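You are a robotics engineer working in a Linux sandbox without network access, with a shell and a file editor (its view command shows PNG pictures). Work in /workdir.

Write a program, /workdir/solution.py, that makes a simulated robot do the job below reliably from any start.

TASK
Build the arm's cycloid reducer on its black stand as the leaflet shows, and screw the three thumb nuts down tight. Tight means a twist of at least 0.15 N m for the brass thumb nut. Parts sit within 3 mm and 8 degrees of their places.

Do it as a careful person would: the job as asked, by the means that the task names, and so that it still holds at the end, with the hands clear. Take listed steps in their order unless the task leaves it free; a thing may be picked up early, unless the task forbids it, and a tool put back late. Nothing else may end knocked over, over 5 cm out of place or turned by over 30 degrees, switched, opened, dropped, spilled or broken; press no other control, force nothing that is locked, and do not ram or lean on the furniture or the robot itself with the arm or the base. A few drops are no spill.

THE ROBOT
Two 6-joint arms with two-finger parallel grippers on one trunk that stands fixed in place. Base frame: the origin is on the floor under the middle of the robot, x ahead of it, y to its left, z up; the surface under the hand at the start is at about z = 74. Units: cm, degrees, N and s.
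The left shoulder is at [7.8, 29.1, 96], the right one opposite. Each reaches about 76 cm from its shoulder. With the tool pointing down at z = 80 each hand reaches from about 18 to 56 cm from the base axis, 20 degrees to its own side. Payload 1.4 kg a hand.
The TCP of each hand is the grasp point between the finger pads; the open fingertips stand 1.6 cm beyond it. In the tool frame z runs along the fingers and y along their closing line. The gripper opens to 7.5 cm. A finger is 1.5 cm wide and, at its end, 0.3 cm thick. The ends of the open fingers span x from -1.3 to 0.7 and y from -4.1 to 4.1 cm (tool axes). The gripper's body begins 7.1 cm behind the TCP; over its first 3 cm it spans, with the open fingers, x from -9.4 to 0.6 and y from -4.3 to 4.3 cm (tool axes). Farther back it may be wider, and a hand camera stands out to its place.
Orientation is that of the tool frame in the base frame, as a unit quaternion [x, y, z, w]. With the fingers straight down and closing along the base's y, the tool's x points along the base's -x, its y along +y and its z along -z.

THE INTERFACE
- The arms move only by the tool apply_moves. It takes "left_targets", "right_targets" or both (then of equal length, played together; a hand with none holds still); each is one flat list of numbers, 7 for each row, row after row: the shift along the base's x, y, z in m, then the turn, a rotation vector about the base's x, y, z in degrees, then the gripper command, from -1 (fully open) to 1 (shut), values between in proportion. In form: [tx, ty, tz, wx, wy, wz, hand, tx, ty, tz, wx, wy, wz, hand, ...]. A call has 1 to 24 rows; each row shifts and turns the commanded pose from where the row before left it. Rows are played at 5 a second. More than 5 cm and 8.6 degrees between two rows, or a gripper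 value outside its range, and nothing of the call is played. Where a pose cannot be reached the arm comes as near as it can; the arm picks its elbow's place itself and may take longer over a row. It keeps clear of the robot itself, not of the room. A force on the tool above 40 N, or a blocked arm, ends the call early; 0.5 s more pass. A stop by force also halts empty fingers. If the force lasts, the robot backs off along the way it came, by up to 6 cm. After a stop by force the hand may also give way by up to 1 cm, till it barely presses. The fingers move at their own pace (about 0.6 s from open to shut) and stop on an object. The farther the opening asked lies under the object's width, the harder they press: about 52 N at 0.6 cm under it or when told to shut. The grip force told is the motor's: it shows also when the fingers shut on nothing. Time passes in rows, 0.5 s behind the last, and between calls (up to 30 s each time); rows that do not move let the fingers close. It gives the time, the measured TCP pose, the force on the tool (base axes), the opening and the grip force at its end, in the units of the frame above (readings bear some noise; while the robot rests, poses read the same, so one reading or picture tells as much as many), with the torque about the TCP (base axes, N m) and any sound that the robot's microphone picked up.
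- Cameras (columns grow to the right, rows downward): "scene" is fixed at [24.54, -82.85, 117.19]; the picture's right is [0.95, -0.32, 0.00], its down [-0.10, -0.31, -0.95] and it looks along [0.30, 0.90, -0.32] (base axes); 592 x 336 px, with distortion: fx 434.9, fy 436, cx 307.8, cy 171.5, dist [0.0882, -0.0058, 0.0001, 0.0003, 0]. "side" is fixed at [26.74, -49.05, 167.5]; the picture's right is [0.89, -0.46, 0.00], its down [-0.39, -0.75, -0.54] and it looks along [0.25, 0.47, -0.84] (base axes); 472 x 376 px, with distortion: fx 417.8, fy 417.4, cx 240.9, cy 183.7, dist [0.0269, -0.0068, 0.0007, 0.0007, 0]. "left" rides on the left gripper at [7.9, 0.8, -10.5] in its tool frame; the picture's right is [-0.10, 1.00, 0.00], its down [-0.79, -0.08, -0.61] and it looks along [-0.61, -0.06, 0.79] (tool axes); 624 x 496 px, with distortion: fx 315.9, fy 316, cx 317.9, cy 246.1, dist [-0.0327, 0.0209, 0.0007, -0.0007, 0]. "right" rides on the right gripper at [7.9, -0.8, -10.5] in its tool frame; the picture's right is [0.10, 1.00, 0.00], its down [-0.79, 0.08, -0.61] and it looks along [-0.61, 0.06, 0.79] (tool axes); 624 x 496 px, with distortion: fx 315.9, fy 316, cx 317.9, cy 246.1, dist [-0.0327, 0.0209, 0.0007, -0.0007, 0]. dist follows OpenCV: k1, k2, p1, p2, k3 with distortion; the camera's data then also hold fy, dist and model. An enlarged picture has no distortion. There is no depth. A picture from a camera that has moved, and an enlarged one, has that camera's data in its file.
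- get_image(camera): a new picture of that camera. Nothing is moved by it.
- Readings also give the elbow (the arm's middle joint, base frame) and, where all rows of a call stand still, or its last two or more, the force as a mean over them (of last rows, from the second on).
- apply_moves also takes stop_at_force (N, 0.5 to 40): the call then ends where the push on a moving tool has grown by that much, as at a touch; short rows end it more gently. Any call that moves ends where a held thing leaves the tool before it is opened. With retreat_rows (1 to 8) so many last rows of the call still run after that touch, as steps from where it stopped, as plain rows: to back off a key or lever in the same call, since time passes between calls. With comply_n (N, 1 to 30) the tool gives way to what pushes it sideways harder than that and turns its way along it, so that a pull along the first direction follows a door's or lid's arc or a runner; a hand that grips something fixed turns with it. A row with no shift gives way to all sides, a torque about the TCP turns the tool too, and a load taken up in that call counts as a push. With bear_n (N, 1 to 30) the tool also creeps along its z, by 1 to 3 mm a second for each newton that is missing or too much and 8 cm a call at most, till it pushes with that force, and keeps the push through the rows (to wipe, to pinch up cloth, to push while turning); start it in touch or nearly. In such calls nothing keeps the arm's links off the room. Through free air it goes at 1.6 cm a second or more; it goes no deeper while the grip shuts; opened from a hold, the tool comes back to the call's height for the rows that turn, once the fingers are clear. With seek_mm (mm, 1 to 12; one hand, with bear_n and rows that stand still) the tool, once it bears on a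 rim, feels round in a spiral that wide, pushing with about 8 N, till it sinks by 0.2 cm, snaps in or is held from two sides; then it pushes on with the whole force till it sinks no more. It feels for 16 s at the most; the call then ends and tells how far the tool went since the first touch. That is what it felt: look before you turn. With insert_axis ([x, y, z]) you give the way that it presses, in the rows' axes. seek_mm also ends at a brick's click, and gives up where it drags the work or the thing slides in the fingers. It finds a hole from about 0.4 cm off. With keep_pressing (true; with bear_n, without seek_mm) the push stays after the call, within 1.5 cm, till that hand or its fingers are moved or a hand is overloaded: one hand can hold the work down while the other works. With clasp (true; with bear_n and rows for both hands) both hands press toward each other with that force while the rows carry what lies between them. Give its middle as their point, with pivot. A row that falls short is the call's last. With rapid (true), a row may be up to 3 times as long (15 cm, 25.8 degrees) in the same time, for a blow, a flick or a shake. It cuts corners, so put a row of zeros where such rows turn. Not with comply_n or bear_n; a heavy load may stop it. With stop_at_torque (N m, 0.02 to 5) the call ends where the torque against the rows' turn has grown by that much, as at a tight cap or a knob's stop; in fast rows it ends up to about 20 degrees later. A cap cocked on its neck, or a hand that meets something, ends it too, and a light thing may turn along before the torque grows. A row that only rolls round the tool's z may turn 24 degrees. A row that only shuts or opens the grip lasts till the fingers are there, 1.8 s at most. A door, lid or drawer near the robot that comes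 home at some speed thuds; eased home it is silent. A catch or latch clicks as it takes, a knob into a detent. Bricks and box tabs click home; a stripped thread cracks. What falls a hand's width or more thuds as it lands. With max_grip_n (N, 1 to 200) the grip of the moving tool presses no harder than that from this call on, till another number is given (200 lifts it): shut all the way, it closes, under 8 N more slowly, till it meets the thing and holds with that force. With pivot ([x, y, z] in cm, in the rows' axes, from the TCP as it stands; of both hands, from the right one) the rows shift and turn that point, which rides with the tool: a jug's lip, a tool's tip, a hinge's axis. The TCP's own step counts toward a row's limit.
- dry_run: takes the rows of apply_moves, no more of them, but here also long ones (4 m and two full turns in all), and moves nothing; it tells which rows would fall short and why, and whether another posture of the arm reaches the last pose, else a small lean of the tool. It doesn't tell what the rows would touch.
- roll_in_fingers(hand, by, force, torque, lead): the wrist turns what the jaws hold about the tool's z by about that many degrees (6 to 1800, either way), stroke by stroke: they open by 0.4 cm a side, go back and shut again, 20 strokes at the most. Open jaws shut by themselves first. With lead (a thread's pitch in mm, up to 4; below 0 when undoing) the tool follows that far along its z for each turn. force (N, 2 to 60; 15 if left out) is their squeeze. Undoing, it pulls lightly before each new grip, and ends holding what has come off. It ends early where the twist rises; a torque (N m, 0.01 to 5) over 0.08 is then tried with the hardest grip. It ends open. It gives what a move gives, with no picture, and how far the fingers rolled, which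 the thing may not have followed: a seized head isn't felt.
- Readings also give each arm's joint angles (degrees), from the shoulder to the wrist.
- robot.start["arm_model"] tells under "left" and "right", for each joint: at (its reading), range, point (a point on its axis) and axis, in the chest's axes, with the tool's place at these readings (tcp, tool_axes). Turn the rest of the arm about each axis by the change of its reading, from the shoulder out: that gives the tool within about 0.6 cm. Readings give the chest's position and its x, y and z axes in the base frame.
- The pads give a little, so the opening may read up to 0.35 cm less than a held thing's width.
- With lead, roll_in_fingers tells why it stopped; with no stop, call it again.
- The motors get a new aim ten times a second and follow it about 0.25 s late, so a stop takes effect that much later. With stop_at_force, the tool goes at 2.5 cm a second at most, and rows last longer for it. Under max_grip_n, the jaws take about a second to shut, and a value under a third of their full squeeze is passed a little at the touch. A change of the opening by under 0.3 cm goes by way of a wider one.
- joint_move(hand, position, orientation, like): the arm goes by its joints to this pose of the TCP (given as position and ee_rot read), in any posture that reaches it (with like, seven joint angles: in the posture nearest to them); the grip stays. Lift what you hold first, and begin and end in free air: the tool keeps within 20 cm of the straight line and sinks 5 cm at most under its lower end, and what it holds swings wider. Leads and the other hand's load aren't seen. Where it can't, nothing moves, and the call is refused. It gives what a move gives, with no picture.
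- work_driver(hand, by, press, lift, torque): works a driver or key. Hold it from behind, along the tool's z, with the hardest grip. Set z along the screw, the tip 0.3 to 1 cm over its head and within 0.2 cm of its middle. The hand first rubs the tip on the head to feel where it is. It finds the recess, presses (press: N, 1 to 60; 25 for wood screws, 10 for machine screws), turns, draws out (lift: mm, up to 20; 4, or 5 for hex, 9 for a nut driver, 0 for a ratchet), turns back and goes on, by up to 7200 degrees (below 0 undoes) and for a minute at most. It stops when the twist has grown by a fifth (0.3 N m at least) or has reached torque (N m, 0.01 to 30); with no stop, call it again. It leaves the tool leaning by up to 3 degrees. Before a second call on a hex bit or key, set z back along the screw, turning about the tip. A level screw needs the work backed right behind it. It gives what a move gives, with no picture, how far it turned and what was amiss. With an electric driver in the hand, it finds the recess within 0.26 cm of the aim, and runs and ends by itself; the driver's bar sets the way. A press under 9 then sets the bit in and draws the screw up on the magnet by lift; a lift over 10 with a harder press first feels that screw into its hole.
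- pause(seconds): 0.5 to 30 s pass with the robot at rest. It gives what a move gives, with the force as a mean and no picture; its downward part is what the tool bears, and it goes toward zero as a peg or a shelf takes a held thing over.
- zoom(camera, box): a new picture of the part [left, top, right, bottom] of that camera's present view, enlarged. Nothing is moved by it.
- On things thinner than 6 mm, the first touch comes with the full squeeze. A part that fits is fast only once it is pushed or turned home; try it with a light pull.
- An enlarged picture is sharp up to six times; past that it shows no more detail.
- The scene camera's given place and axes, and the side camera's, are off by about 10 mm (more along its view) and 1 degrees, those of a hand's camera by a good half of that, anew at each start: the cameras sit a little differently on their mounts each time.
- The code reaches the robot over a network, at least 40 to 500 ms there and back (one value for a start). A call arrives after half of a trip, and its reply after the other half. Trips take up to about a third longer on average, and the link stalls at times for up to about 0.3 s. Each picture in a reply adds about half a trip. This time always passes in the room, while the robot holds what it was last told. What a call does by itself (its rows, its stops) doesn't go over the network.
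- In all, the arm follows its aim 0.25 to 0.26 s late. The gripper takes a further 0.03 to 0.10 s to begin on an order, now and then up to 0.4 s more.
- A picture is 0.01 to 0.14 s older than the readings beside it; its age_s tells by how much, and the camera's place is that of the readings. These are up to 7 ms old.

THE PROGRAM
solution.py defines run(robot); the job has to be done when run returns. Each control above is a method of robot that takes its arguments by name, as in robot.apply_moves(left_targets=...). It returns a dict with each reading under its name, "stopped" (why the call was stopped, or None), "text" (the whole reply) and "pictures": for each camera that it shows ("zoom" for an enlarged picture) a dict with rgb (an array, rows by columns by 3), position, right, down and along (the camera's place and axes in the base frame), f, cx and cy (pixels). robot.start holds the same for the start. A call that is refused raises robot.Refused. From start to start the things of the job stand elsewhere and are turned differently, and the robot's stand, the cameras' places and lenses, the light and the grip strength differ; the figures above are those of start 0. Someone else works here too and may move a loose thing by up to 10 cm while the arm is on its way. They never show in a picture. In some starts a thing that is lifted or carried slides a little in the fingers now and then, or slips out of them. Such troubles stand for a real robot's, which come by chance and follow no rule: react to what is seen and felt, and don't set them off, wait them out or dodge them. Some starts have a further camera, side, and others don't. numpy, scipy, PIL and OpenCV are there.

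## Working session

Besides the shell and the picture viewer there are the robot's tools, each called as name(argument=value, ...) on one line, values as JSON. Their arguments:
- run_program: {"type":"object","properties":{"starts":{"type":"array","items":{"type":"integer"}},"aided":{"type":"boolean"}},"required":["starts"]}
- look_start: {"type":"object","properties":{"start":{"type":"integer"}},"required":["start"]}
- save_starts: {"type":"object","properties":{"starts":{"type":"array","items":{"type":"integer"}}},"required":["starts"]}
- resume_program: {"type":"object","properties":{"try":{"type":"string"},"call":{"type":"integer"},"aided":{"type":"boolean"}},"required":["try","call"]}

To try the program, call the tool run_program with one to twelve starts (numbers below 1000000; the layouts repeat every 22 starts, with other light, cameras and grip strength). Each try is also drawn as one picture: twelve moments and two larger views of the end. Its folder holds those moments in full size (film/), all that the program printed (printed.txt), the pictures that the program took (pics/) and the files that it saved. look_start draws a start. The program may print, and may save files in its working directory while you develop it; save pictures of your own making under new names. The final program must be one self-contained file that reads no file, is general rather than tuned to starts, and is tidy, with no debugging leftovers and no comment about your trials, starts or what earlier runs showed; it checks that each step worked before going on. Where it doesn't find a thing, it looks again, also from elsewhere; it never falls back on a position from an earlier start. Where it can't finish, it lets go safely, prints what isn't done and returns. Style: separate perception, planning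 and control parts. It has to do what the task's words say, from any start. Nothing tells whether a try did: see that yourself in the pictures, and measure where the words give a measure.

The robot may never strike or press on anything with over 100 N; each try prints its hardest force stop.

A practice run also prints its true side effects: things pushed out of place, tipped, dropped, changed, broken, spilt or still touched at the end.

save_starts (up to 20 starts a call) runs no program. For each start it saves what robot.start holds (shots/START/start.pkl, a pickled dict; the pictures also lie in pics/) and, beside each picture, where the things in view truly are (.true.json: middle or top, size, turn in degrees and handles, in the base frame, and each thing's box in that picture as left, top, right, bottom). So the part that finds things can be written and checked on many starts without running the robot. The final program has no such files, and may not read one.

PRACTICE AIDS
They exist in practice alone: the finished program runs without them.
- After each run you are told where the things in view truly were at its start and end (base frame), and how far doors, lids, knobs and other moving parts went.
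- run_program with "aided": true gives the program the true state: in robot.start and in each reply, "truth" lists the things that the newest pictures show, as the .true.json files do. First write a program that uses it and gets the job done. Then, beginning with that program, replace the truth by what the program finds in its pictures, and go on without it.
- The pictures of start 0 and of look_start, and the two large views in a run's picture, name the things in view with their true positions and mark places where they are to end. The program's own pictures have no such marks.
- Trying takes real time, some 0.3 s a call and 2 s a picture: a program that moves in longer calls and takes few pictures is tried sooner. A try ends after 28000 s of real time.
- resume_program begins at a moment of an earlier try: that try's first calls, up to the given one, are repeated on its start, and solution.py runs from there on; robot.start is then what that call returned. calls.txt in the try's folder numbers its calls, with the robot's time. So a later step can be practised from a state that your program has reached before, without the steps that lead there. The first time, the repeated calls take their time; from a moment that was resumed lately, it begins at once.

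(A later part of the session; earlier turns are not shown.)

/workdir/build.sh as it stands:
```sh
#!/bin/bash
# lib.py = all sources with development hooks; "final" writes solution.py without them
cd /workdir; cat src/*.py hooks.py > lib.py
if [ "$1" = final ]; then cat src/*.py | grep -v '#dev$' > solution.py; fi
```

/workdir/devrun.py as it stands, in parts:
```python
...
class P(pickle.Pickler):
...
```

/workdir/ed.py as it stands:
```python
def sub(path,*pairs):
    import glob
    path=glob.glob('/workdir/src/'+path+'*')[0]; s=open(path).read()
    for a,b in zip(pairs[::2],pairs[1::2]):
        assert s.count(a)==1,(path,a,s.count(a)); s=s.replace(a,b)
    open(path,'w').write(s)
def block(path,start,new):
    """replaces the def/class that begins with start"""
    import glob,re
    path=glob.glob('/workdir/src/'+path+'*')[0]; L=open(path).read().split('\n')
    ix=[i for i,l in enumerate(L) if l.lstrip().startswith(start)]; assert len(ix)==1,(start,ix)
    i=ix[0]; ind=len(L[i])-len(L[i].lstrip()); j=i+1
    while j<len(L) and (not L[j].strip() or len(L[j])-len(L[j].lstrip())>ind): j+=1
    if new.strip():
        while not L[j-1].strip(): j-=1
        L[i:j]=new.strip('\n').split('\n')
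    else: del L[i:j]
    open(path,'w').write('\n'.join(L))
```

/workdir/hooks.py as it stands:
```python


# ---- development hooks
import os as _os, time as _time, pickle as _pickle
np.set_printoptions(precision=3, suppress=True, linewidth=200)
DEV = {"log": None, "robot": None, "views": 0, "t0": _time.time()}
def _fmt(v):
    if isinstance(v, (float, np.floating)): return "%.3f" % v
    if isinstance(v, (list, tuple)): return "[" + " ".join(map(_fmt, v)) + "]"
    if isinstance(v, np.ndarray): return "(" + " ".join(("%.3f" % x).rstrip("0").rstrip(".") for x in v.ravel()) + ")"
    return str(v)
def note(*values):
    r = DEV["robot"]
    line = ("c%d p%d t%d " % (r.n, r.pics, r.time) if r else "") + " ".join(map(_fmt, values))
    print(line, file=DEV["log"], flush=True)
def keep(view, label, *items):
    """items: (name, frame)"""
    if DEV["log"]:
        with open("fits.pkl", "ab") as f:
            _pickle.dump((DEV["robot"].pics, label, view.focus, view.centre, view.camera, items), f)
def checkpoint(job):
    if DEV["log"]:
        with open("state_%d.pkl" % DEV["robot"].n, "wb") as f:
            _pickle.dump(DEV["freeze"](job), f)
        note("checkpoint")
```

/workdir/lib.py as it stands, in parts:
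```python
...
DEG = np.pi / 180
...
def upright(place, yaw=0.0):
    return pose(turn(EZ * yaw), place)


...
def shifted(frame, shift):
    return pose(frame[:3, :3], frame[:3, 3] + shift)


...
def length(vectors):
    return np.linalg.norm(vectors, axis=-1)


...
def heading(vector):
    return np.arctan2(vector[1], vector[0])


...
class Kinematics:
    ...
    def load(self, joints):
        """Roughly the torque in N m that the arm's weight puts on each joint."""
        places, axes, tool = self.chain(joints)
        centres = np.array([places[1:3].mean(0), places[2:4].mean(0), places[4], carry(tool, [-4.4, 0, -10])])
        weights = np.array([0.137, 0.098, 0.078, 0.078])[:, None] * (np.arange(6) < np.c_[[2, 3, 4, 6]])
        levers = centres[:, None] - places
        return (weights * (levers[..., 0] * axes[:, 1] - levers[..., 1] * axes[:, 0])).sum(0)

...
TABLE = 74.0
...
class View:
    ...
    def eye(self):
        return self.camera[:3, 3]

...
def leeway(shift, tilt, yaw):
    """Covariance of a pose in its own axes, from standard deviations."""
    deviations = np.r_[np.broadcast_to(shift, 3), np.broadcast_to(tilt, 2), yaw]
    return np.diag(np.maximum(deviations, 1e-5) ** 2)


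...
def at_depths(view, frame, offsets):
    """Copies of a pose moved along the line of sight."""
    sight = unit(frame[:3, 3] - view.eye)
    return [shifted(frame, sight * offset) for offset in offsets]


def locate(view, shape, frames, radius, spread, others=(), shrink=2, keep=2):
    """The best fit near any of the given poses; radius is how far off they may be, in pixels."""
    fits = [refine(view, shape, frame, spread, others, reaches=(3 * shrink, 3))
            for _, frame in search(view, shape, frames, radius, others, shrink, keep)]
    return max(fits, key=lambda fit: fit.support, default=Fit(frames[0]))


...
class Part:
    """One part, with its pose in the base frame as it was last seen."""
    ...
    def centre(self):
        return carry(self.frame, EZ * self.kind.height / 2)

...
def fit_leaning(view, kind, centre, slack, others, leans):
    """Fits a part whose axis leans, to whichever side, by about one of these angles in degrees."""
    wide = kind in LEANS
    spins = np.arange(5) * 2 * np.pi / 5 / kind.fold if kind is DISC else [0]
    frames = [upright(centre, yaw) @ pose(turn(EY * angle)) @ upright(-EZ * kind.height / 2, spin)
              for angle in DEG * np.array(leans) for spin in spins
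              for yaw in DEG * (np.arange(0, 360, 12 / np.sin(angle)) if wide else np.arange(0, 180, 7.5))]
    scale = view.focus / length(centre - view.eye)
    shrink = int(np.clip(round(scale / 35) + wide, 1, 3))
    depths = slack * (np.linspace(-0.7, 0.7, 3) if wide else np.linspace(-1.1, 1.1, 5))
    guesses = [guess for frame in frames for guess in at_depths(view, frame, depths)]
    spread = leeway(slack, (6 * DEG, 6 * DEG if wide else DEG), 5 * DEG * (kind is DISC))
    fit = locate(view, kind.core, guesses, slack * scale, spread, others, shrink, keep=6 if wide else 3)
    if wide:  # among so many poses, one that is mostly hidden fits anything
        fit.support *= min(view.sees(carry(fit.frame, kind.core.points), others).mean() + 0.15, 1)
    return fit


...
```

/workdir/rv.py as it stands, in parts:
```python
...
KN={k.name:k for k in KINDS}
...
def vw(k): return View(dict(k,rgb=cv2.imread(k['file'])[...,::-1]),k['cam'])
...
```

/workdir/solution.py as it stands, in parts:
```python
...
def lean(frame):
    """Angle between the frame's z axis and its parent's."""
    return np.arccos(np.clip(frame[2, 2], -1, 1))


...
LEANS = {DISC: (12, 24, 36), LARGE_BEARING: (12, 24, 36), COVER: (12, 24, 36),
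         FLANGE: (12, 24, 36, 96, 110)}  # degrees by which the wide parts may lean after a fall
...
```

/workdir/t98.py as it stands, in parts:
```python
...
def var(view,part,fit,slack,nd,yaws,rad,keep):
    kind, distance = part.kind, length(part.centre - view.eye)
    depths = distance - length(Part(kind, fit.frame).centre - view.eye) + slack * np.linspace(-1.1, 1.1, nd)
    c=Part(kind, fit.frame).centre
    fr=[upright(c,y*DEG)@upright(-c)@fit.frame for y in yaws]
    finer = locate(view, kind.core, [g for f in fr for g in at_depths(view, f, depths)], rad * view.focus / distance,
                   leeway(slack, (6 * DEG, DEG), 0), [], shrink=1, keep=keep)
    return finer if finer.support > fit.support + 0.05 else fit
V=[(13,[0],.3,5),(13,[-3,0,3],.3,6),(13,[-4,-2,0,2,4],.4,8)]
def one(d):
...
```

```bash
cd /workdir && python - <<'E'
s=open('t98.py').read()
s=s.replace("depths = distance - length(Part(kind, fit.frame).centre - view.eye) + slack","depths = slack").replace("fr=[upright(c,y*DEG)","fr=[upright(part.centre,y*DEG)")
s=s.replace("V=[(13,[0],.3,5),(13,[-3,0,3],.3,6),(13,[-4,-2,0,2,4],.4,8)]","V=[(13,[0],1.2,6),(13,[-3,0,3],1.2,8),(13,[-4,-2,0,2,4],1.2,10)]")
open('t98.py','w').write(s)
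E
python t98.py
```

```text
start30 p133 0.53 | 0.53/73.9 0.53/73.9 0.52/73.9 0.52/73.9 0.1s| 0.53/73.9 0.53/73.9 0.52/73.9 0.52/73.9 0.3s| 0.53/73.9 0.53/73.9 0.52/73.9 0.52/73.9 0.4s|
start50 p154 0.44 | 0.42/74.4 0.42/74.1 0.43/74.3 0.44/74.9 0.1s| 0.42/74.4 0.42/74.1 0.43/74.3 0.44/74.9 0.2s| 0.42/74.4 0.42/74.1 0.43/74.3 0.44/74.9 0.4s|
start50 p165 0.16 | 0.13/73.9 0.19/73.7 0.22/73.1 0.21/73.2 0.1s| 0.13/73.9 0.19/73.7 0.22/73.1 0.21/73.2 0.3s| 0.13/73.9 0.19/73.7 0.22/73.1 0.21/73.2 0.4s|
start26 p120 0.28 | 0.61/74.0 0.29/75.0 0.61/74.0 0.31/75.0 0.1s| 0.61/74.0 0.29/75.0 0.61/74.0 0.31/75.0 0.3s| 0.61/74.0 0.37/72.8 0.61/74.0 0.31/75.0 0.4s|
start26 p132 0.24 | 0.17/73.4 0.16/73.8 0.24/74.8 0.25/74.5 0.1s| 0.39/73.4 0.40/73.7 0.24/74.8 0.25/74.5 0.2s| 0.39/73.8 0.40/73.6 0.24/74.8 0.25/74.5 0.4s|
start26 p136 0.50 | 0.43/74.1 0.60/74.0 0.59/74.0 0.27/74.9 0.1s| 0.56/73.9 0.60/74.0 0.59/74.0 0.27/74.9 0.3s| 0.59/74.0 0.60/74.0 0.59/74.0 0.27/74.9 0.4s|
start47 p108 0.44 | 0.44/73.7 0.44/73.9 0.44/73.8 0.45/74.3 0.1s| 0.44/73.7 0.44/73.9 0.44/73.8 0.45/74.3 0.2s| 0.44/73.7 0.44/73.9 0.44/73.8 0.45/74.3 0.4s|
start47 p109 0.45 | 0.45/73.7 0.45/73.7 0.45/73.8 0.45/73.7 0.1s| 0.45/73.7 0.45/73.7 0.45/73.8 0.45/73.7 0.3s| 0.45/73.7 0.45/73.7 0.45/73.8 0.45/73.7 0.4s|
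start48 p114 0.51 | 0.63/74.0 0.64/74.0 0.64/74.0 0.64/74.0 0.1s| 0.63/74.0 0.64/74.0 0.64/74.0 0.64/74.0 0.3s| 0.63/74.0 0.64/74.0 0.64/74.0 0.64/74.0 0.4s|
start52 p157 0.51 | 0.51/74.0 0.52/74.0 0.51/74.0 0.53/74.0 0.1s| 0.51/74.0 0.52/74.0 0.51/74.0 0.53/74.0 0.3s| 0.51/74.0 0.52/74.0 0.51/74.0 0.53/74.0 0.4s|
start56 p122 0.19 | 0.13/74.3 0.13/74.2 0.18/74.3 0.16/74.0 0.1s| 0.13/74.3 0.13/74.2 0.18/74.3 0.16/74.0 0.2s| 0.13/74.3 0.13/74.2 0.18/74.3 0.16/74.0 0.3s|
start70 p108 0.39 | 0.38/74.1 0.69/74.0 0.69/74.0 0.69/74.0 0.1s| 0.40/72.7 0.69/74.0 0.69/74.0 0.69/74.0 0.3s| 0.41/72.7 0.69/74.0 0.69/74.0 0.69/74.0 0.5s|
start70 p115 0.34 | 0.67/74.0 0.67/74.0 0.67/74.0 0.67/74.0 0.1s| 0.67/74.0 0.67/74.0 0.67/74.0 0.67/74.0 0.3s| 0.67/74.0 0.67/74.0 0.67/74.0 0.67/74.0 0.4s|
start70 p119 0.33 | 0.63/74.0 0.34/75.5 0.33/75.5 0.63/74.0 0.1s| 0.63/74.0 0.40/74.5 0.33/75.5 0.63/74.0 0.3s| 0.63/74.0 0.46/74.4 0.33/75.5 0.63/74.0 0.5s|
start70 p123 0.58 | 0.58/74.0 0.58/74.0 0.58/74.0 0.58/74.0 0.1s| 0.58/74.0 0.58/74.0 0.58/74.0 0.58/74.0 0.3s| 0.58/74.0 0.58/74.0 0.58/74.0 0.58/74.0 0.4s|
start74 p120 0.48 | 0.48/73.9 0.48/73.9 0.48/73.9 0.48/73.9 0.1s| 0.48/73.9 0.48/73.9 0.48/73.9 0.48/73.9 0.3s| 0.48/73.9 0.48/73.9 0.48/73.9 0.48/73.9 0.5s|
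start74 p121 0.50 | 0.50/74.0 0.50/74.0 0.50/74.0 0.50/74.0 0.1s| 0.50/74.0 0.50/74.0 0.50/74.0 0.50/74.0 0.2s| 0.50/74.0 0.50/74.0 0.50/74.0 0.50/74.0 0.4s|
```

```bash
cd /workdir && cat > t99.py <<'E'
from rv import *
import time
from multiprocessing import Pool
data=[d for d in pickle.load(open('lying.pkl','rb')) if d[1]['label']=='inspect' and 0<d[2]<0.6 and not (d[0].endswith('47') and d[1]['n']>109)]
def var(view,part,fit,slack,nd,yaws,shrink,keep):
    kind, distance = part.kind, length(part.centre - view.eye)
    depths = slack * np.linspace(-1.1, 1.1, nd)
    c=Part(kind, fit.frame).centre
    fr=[upright(part.centre,y*DEG)@upright(-c)@fit.frame for y in yaws]
    finer = locate(view, kind.core, [g for f in fr for g in at_depths(view, f, depths)], slack * view.focus / distance,
                   leeway(slack, (6 * DEG, DEG), 0), [], shrink=shrink, keep=keep)
    return finer if finer.support > fit.support + 0.05 else fit
V=[(13,np.arange(-10,11,2),1,8),(13,np.arange(-10,11,2),2,8),(11,np.arange(0,180,2.5),2,8)]
def one(d):
    run,k,sup=d; v=vw(k); n,f=k['items'][0]; kind=KN[n]; p=Part(kind,f); rng=np.random.default_rng(k['n']+1)
    s=p.centre-v.eye; c=v.eye+s*(TABLE+kind.radius-v.eye[2])/s[2]
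    out='%s p%d %.2f |'%(run[9:],k['n'],sup)
    qs=[Part(kind,shifted(f,c-p.centre+rng.normal(0,.3,3))) for _ in range(4)]
    fs=[fit_leaning(v,kind,q.centre,1.2,[],[90]) for q in qs]
    out+=' '.join('%.0f'%(heading(x.frame[:,2])/DEG%180) for x in fs)+'|'
    for a in V:
        t=time.process_time()
        for q,f0 in zip(qs,fs):
            fit=var(v,q,f0,1.2,*a); out+=' %.2f/%.1f'%(fit.support,Part(kind,fit.frame).centre[2]-kind.radius)
        out+=' y%.0f %.1fs|'%(heading(fit.frame[:,2])/DEG%180,(time.process_time()-t)/4)
    return out
with Pool(4) as P:
    for o in P.map(one,data): print(o)
E
python t99.py
```

```text
30 p133 0.53 |100 100 100 100| 0.53/73.9 0.53/73.9 0.52/73.9 0.52/73.9 y100 1.0s| 0.53/73.9 0.53/73.9 0.52/73.9 0.52/73.9 y100 0.4s| 0.53/73.9 0.53/73.9 0.52/73.9 0.52/73.9 y100 2.3s|
50 p154 0.44 |104 104 104 104| 0.42/74.4 0.42/74.1 0.43/74.3 0.44/74.9 y104 0.9s| 0.42/74.4 0.42/74.1 0.43/74.3 0.44/74.9 y104 0.4s| 0.42/74.4 0.42/74.1 0.43/74.3 0.44/74.9 y104 2.0s|
50 p165 0.16 |102 103 87 103| 0.26/73.5 0.23/74.5 0.24/73.3 0.21/73.2 y103 1.0s| 0.13/73.9 0.13/73.2 0.16/72.3 0.13/73.2 y103 0.4s| 0.19/72.6 0.13/73.2 0.16/72.3 0.19/72.8 y73 2.2s|
26 p120 0.28 |90 98 92 99| 0.61/74.0 0.60/74.0 0.61/74.0 0.58/73.9 y91 1.0s| 0.61/74.0 0.61/74.0 0.61/74.0 0.60/74.0 y91 0.4s| 0.61/74.0 0.42/75.2 0.61/74.0 0.39/75.2 y93 2.2s|
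26 p132 0.24 |178 178 91 8| 0.39/73.6 0.39/73.5 0.24/74.8 0.25/74.5 y8 0.9s| 0.49/73.6 0.40/73.3 0.24/74.8 0.25/74.5 y8 0.4s| 0.49/73.1 0.49/73.0 0.43/74.1 0.43/74.0 y5 2.0s|
26 p136 0.50 |93 91 91 98| 0.59/74.0 0.60/74.0 0.59/74.0 0.60/74.0 y91 1.1s| 0.59/74.0 0.60/74.0 0.59/74.0 0.60/74.0 y91 0.4s| 0.34/74.5 0.60/74.0 0.60/74.0 0.43/75.2 y93 2.3s|
47 p108 0.44 |98 98 98 98| 0.44/73.7 0.44/73.9 0.44/73.8 0.45/74.3 y98 0.9s| 0.44/73.7 0.44/73.9 0.44/73.8 0.45/74.3 y98 0.3s| 0.44/73.7 0.44/73.9 0.44/73.8 0.45/74.3 y98 1.9s|
47 p109 0.45 |24 24 24 24| 0.45/73.7 0.45/73.7 0.45/73.8 0.45/73.7 y24 1.0s| 0.45/73.7 0.45/73.7 0.45/73.8 0.45/73.7 y24 0.4s| 0.45/73.7 0.45/73.7 0.45/73.8 0.45/73.7 y24 2.1s|
48 p114 0.51 |90 90 90 91| 0.63/74.0 0.64/74.0 0.64/74.0 0.64/74.0 y91 1.1s| 0.63/74.0 0.64/74.0 0.64/74.0 0.45/74.0 y91 0.4s| 0.63/74.0 0.64/74.0 0.64/74.0 0.64/74.0 y91 2.4s|
52 p157 0.51 |100 100 100 100| 0.51/74.0 0.52/74.0 0.51/74.0 0.53/74.0 y100 1.0s| 0.51/74.0 0.53/74.0 0.51/74.0 0.53/74.0 y100 0.4s| 0.51/74.0 0.53/74.0 0.51/74.0 0.53/74.0 y100 2.1s|
56 p122 0.19 |77 76 87 84| 0.13/74.3 0.13/74.2 0.18/74.3 0.16/74.0 y84 0.8s| 0.13/74.3 0.13/74.2 0.18/74.3 0.16/74.0 y84 0.3s| 0.13/74.3 0.13/74.2 0.18/74.3 0.16/74.0 y84 1.7s|
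70 p108 0.39 |98 90 92 91| 0.69/74.0 0.69/74.0 0.69/74.0 0.69/74.0 y91 1.1s| 0.69/74.0 0.33/75.0 0.36/75.2 0.34/73.5 y91 0.4s| 0.47/75.2 0.68/74.0 0.43/75.4 0.34/73.5 y91 2.5s|
70 p115 0.34 |90 90 90 91| 0.67/74.0 0.67/74.0 0.67/74.0 0.67/74.0 y91 1.1s| 0.35/75.1 0.35/75.1 0.68/74.0 0.33/74.7 y91 0.4s| 0.35/75.1 0.67/74.0 0.68/74.0 0.67/74.0 y91 2.4s|
70 p119 0.33 |91 97 97 89| 0.63/74.0 0.63/74.0 0.63/74.0 0.63/74.0 y91 1.1s| 0.38/74.6 0.34/75.5 0.33/75.5 0.30/74.8 y89 0.4s| 0.38/74.6 0.44/75.2 0.44/75.2 0.30/74.8 y89 2.4s|
70 p123 0.58 |90 91 91 91| 0.58/74.0 0.58/74.0 0.58/74.0 0.58/74.0 y91 1.1s| 0.58/74.0 0.58/74.0 0.58/74.0 0.58/74.0 y91 0.4s| 0.58/74.0 0.58/74.0 0.58/74.0 0.58/74.0 y91 2.4s|
74 p120 0.48 |100 100 100 100| 0.48/73.9 0.48/73.9 0.48/73.9 0.48/73.9 y100 1.1s| 0.48/73.9 0.48/73.9 0.48/73.9 0.48/73.9 y100 0.4s| 0.48/73.9 0.48/73.9 0.48/73.9 0.47/73.9 y100 2.5s|
74 p121 0.50 |101 101 101 101| 0.50/74.0 0.50/74.0 0.50/74.0 0.50/74.0 y101 0.9s| 0.50/74.0 0.50/74.0 0.50/74.0 0.50/74.0 y101 0.4s| 0.50/74.0 0.50/74.0 0.50/74.0 0.50/74.0 y101 2.1s|
```

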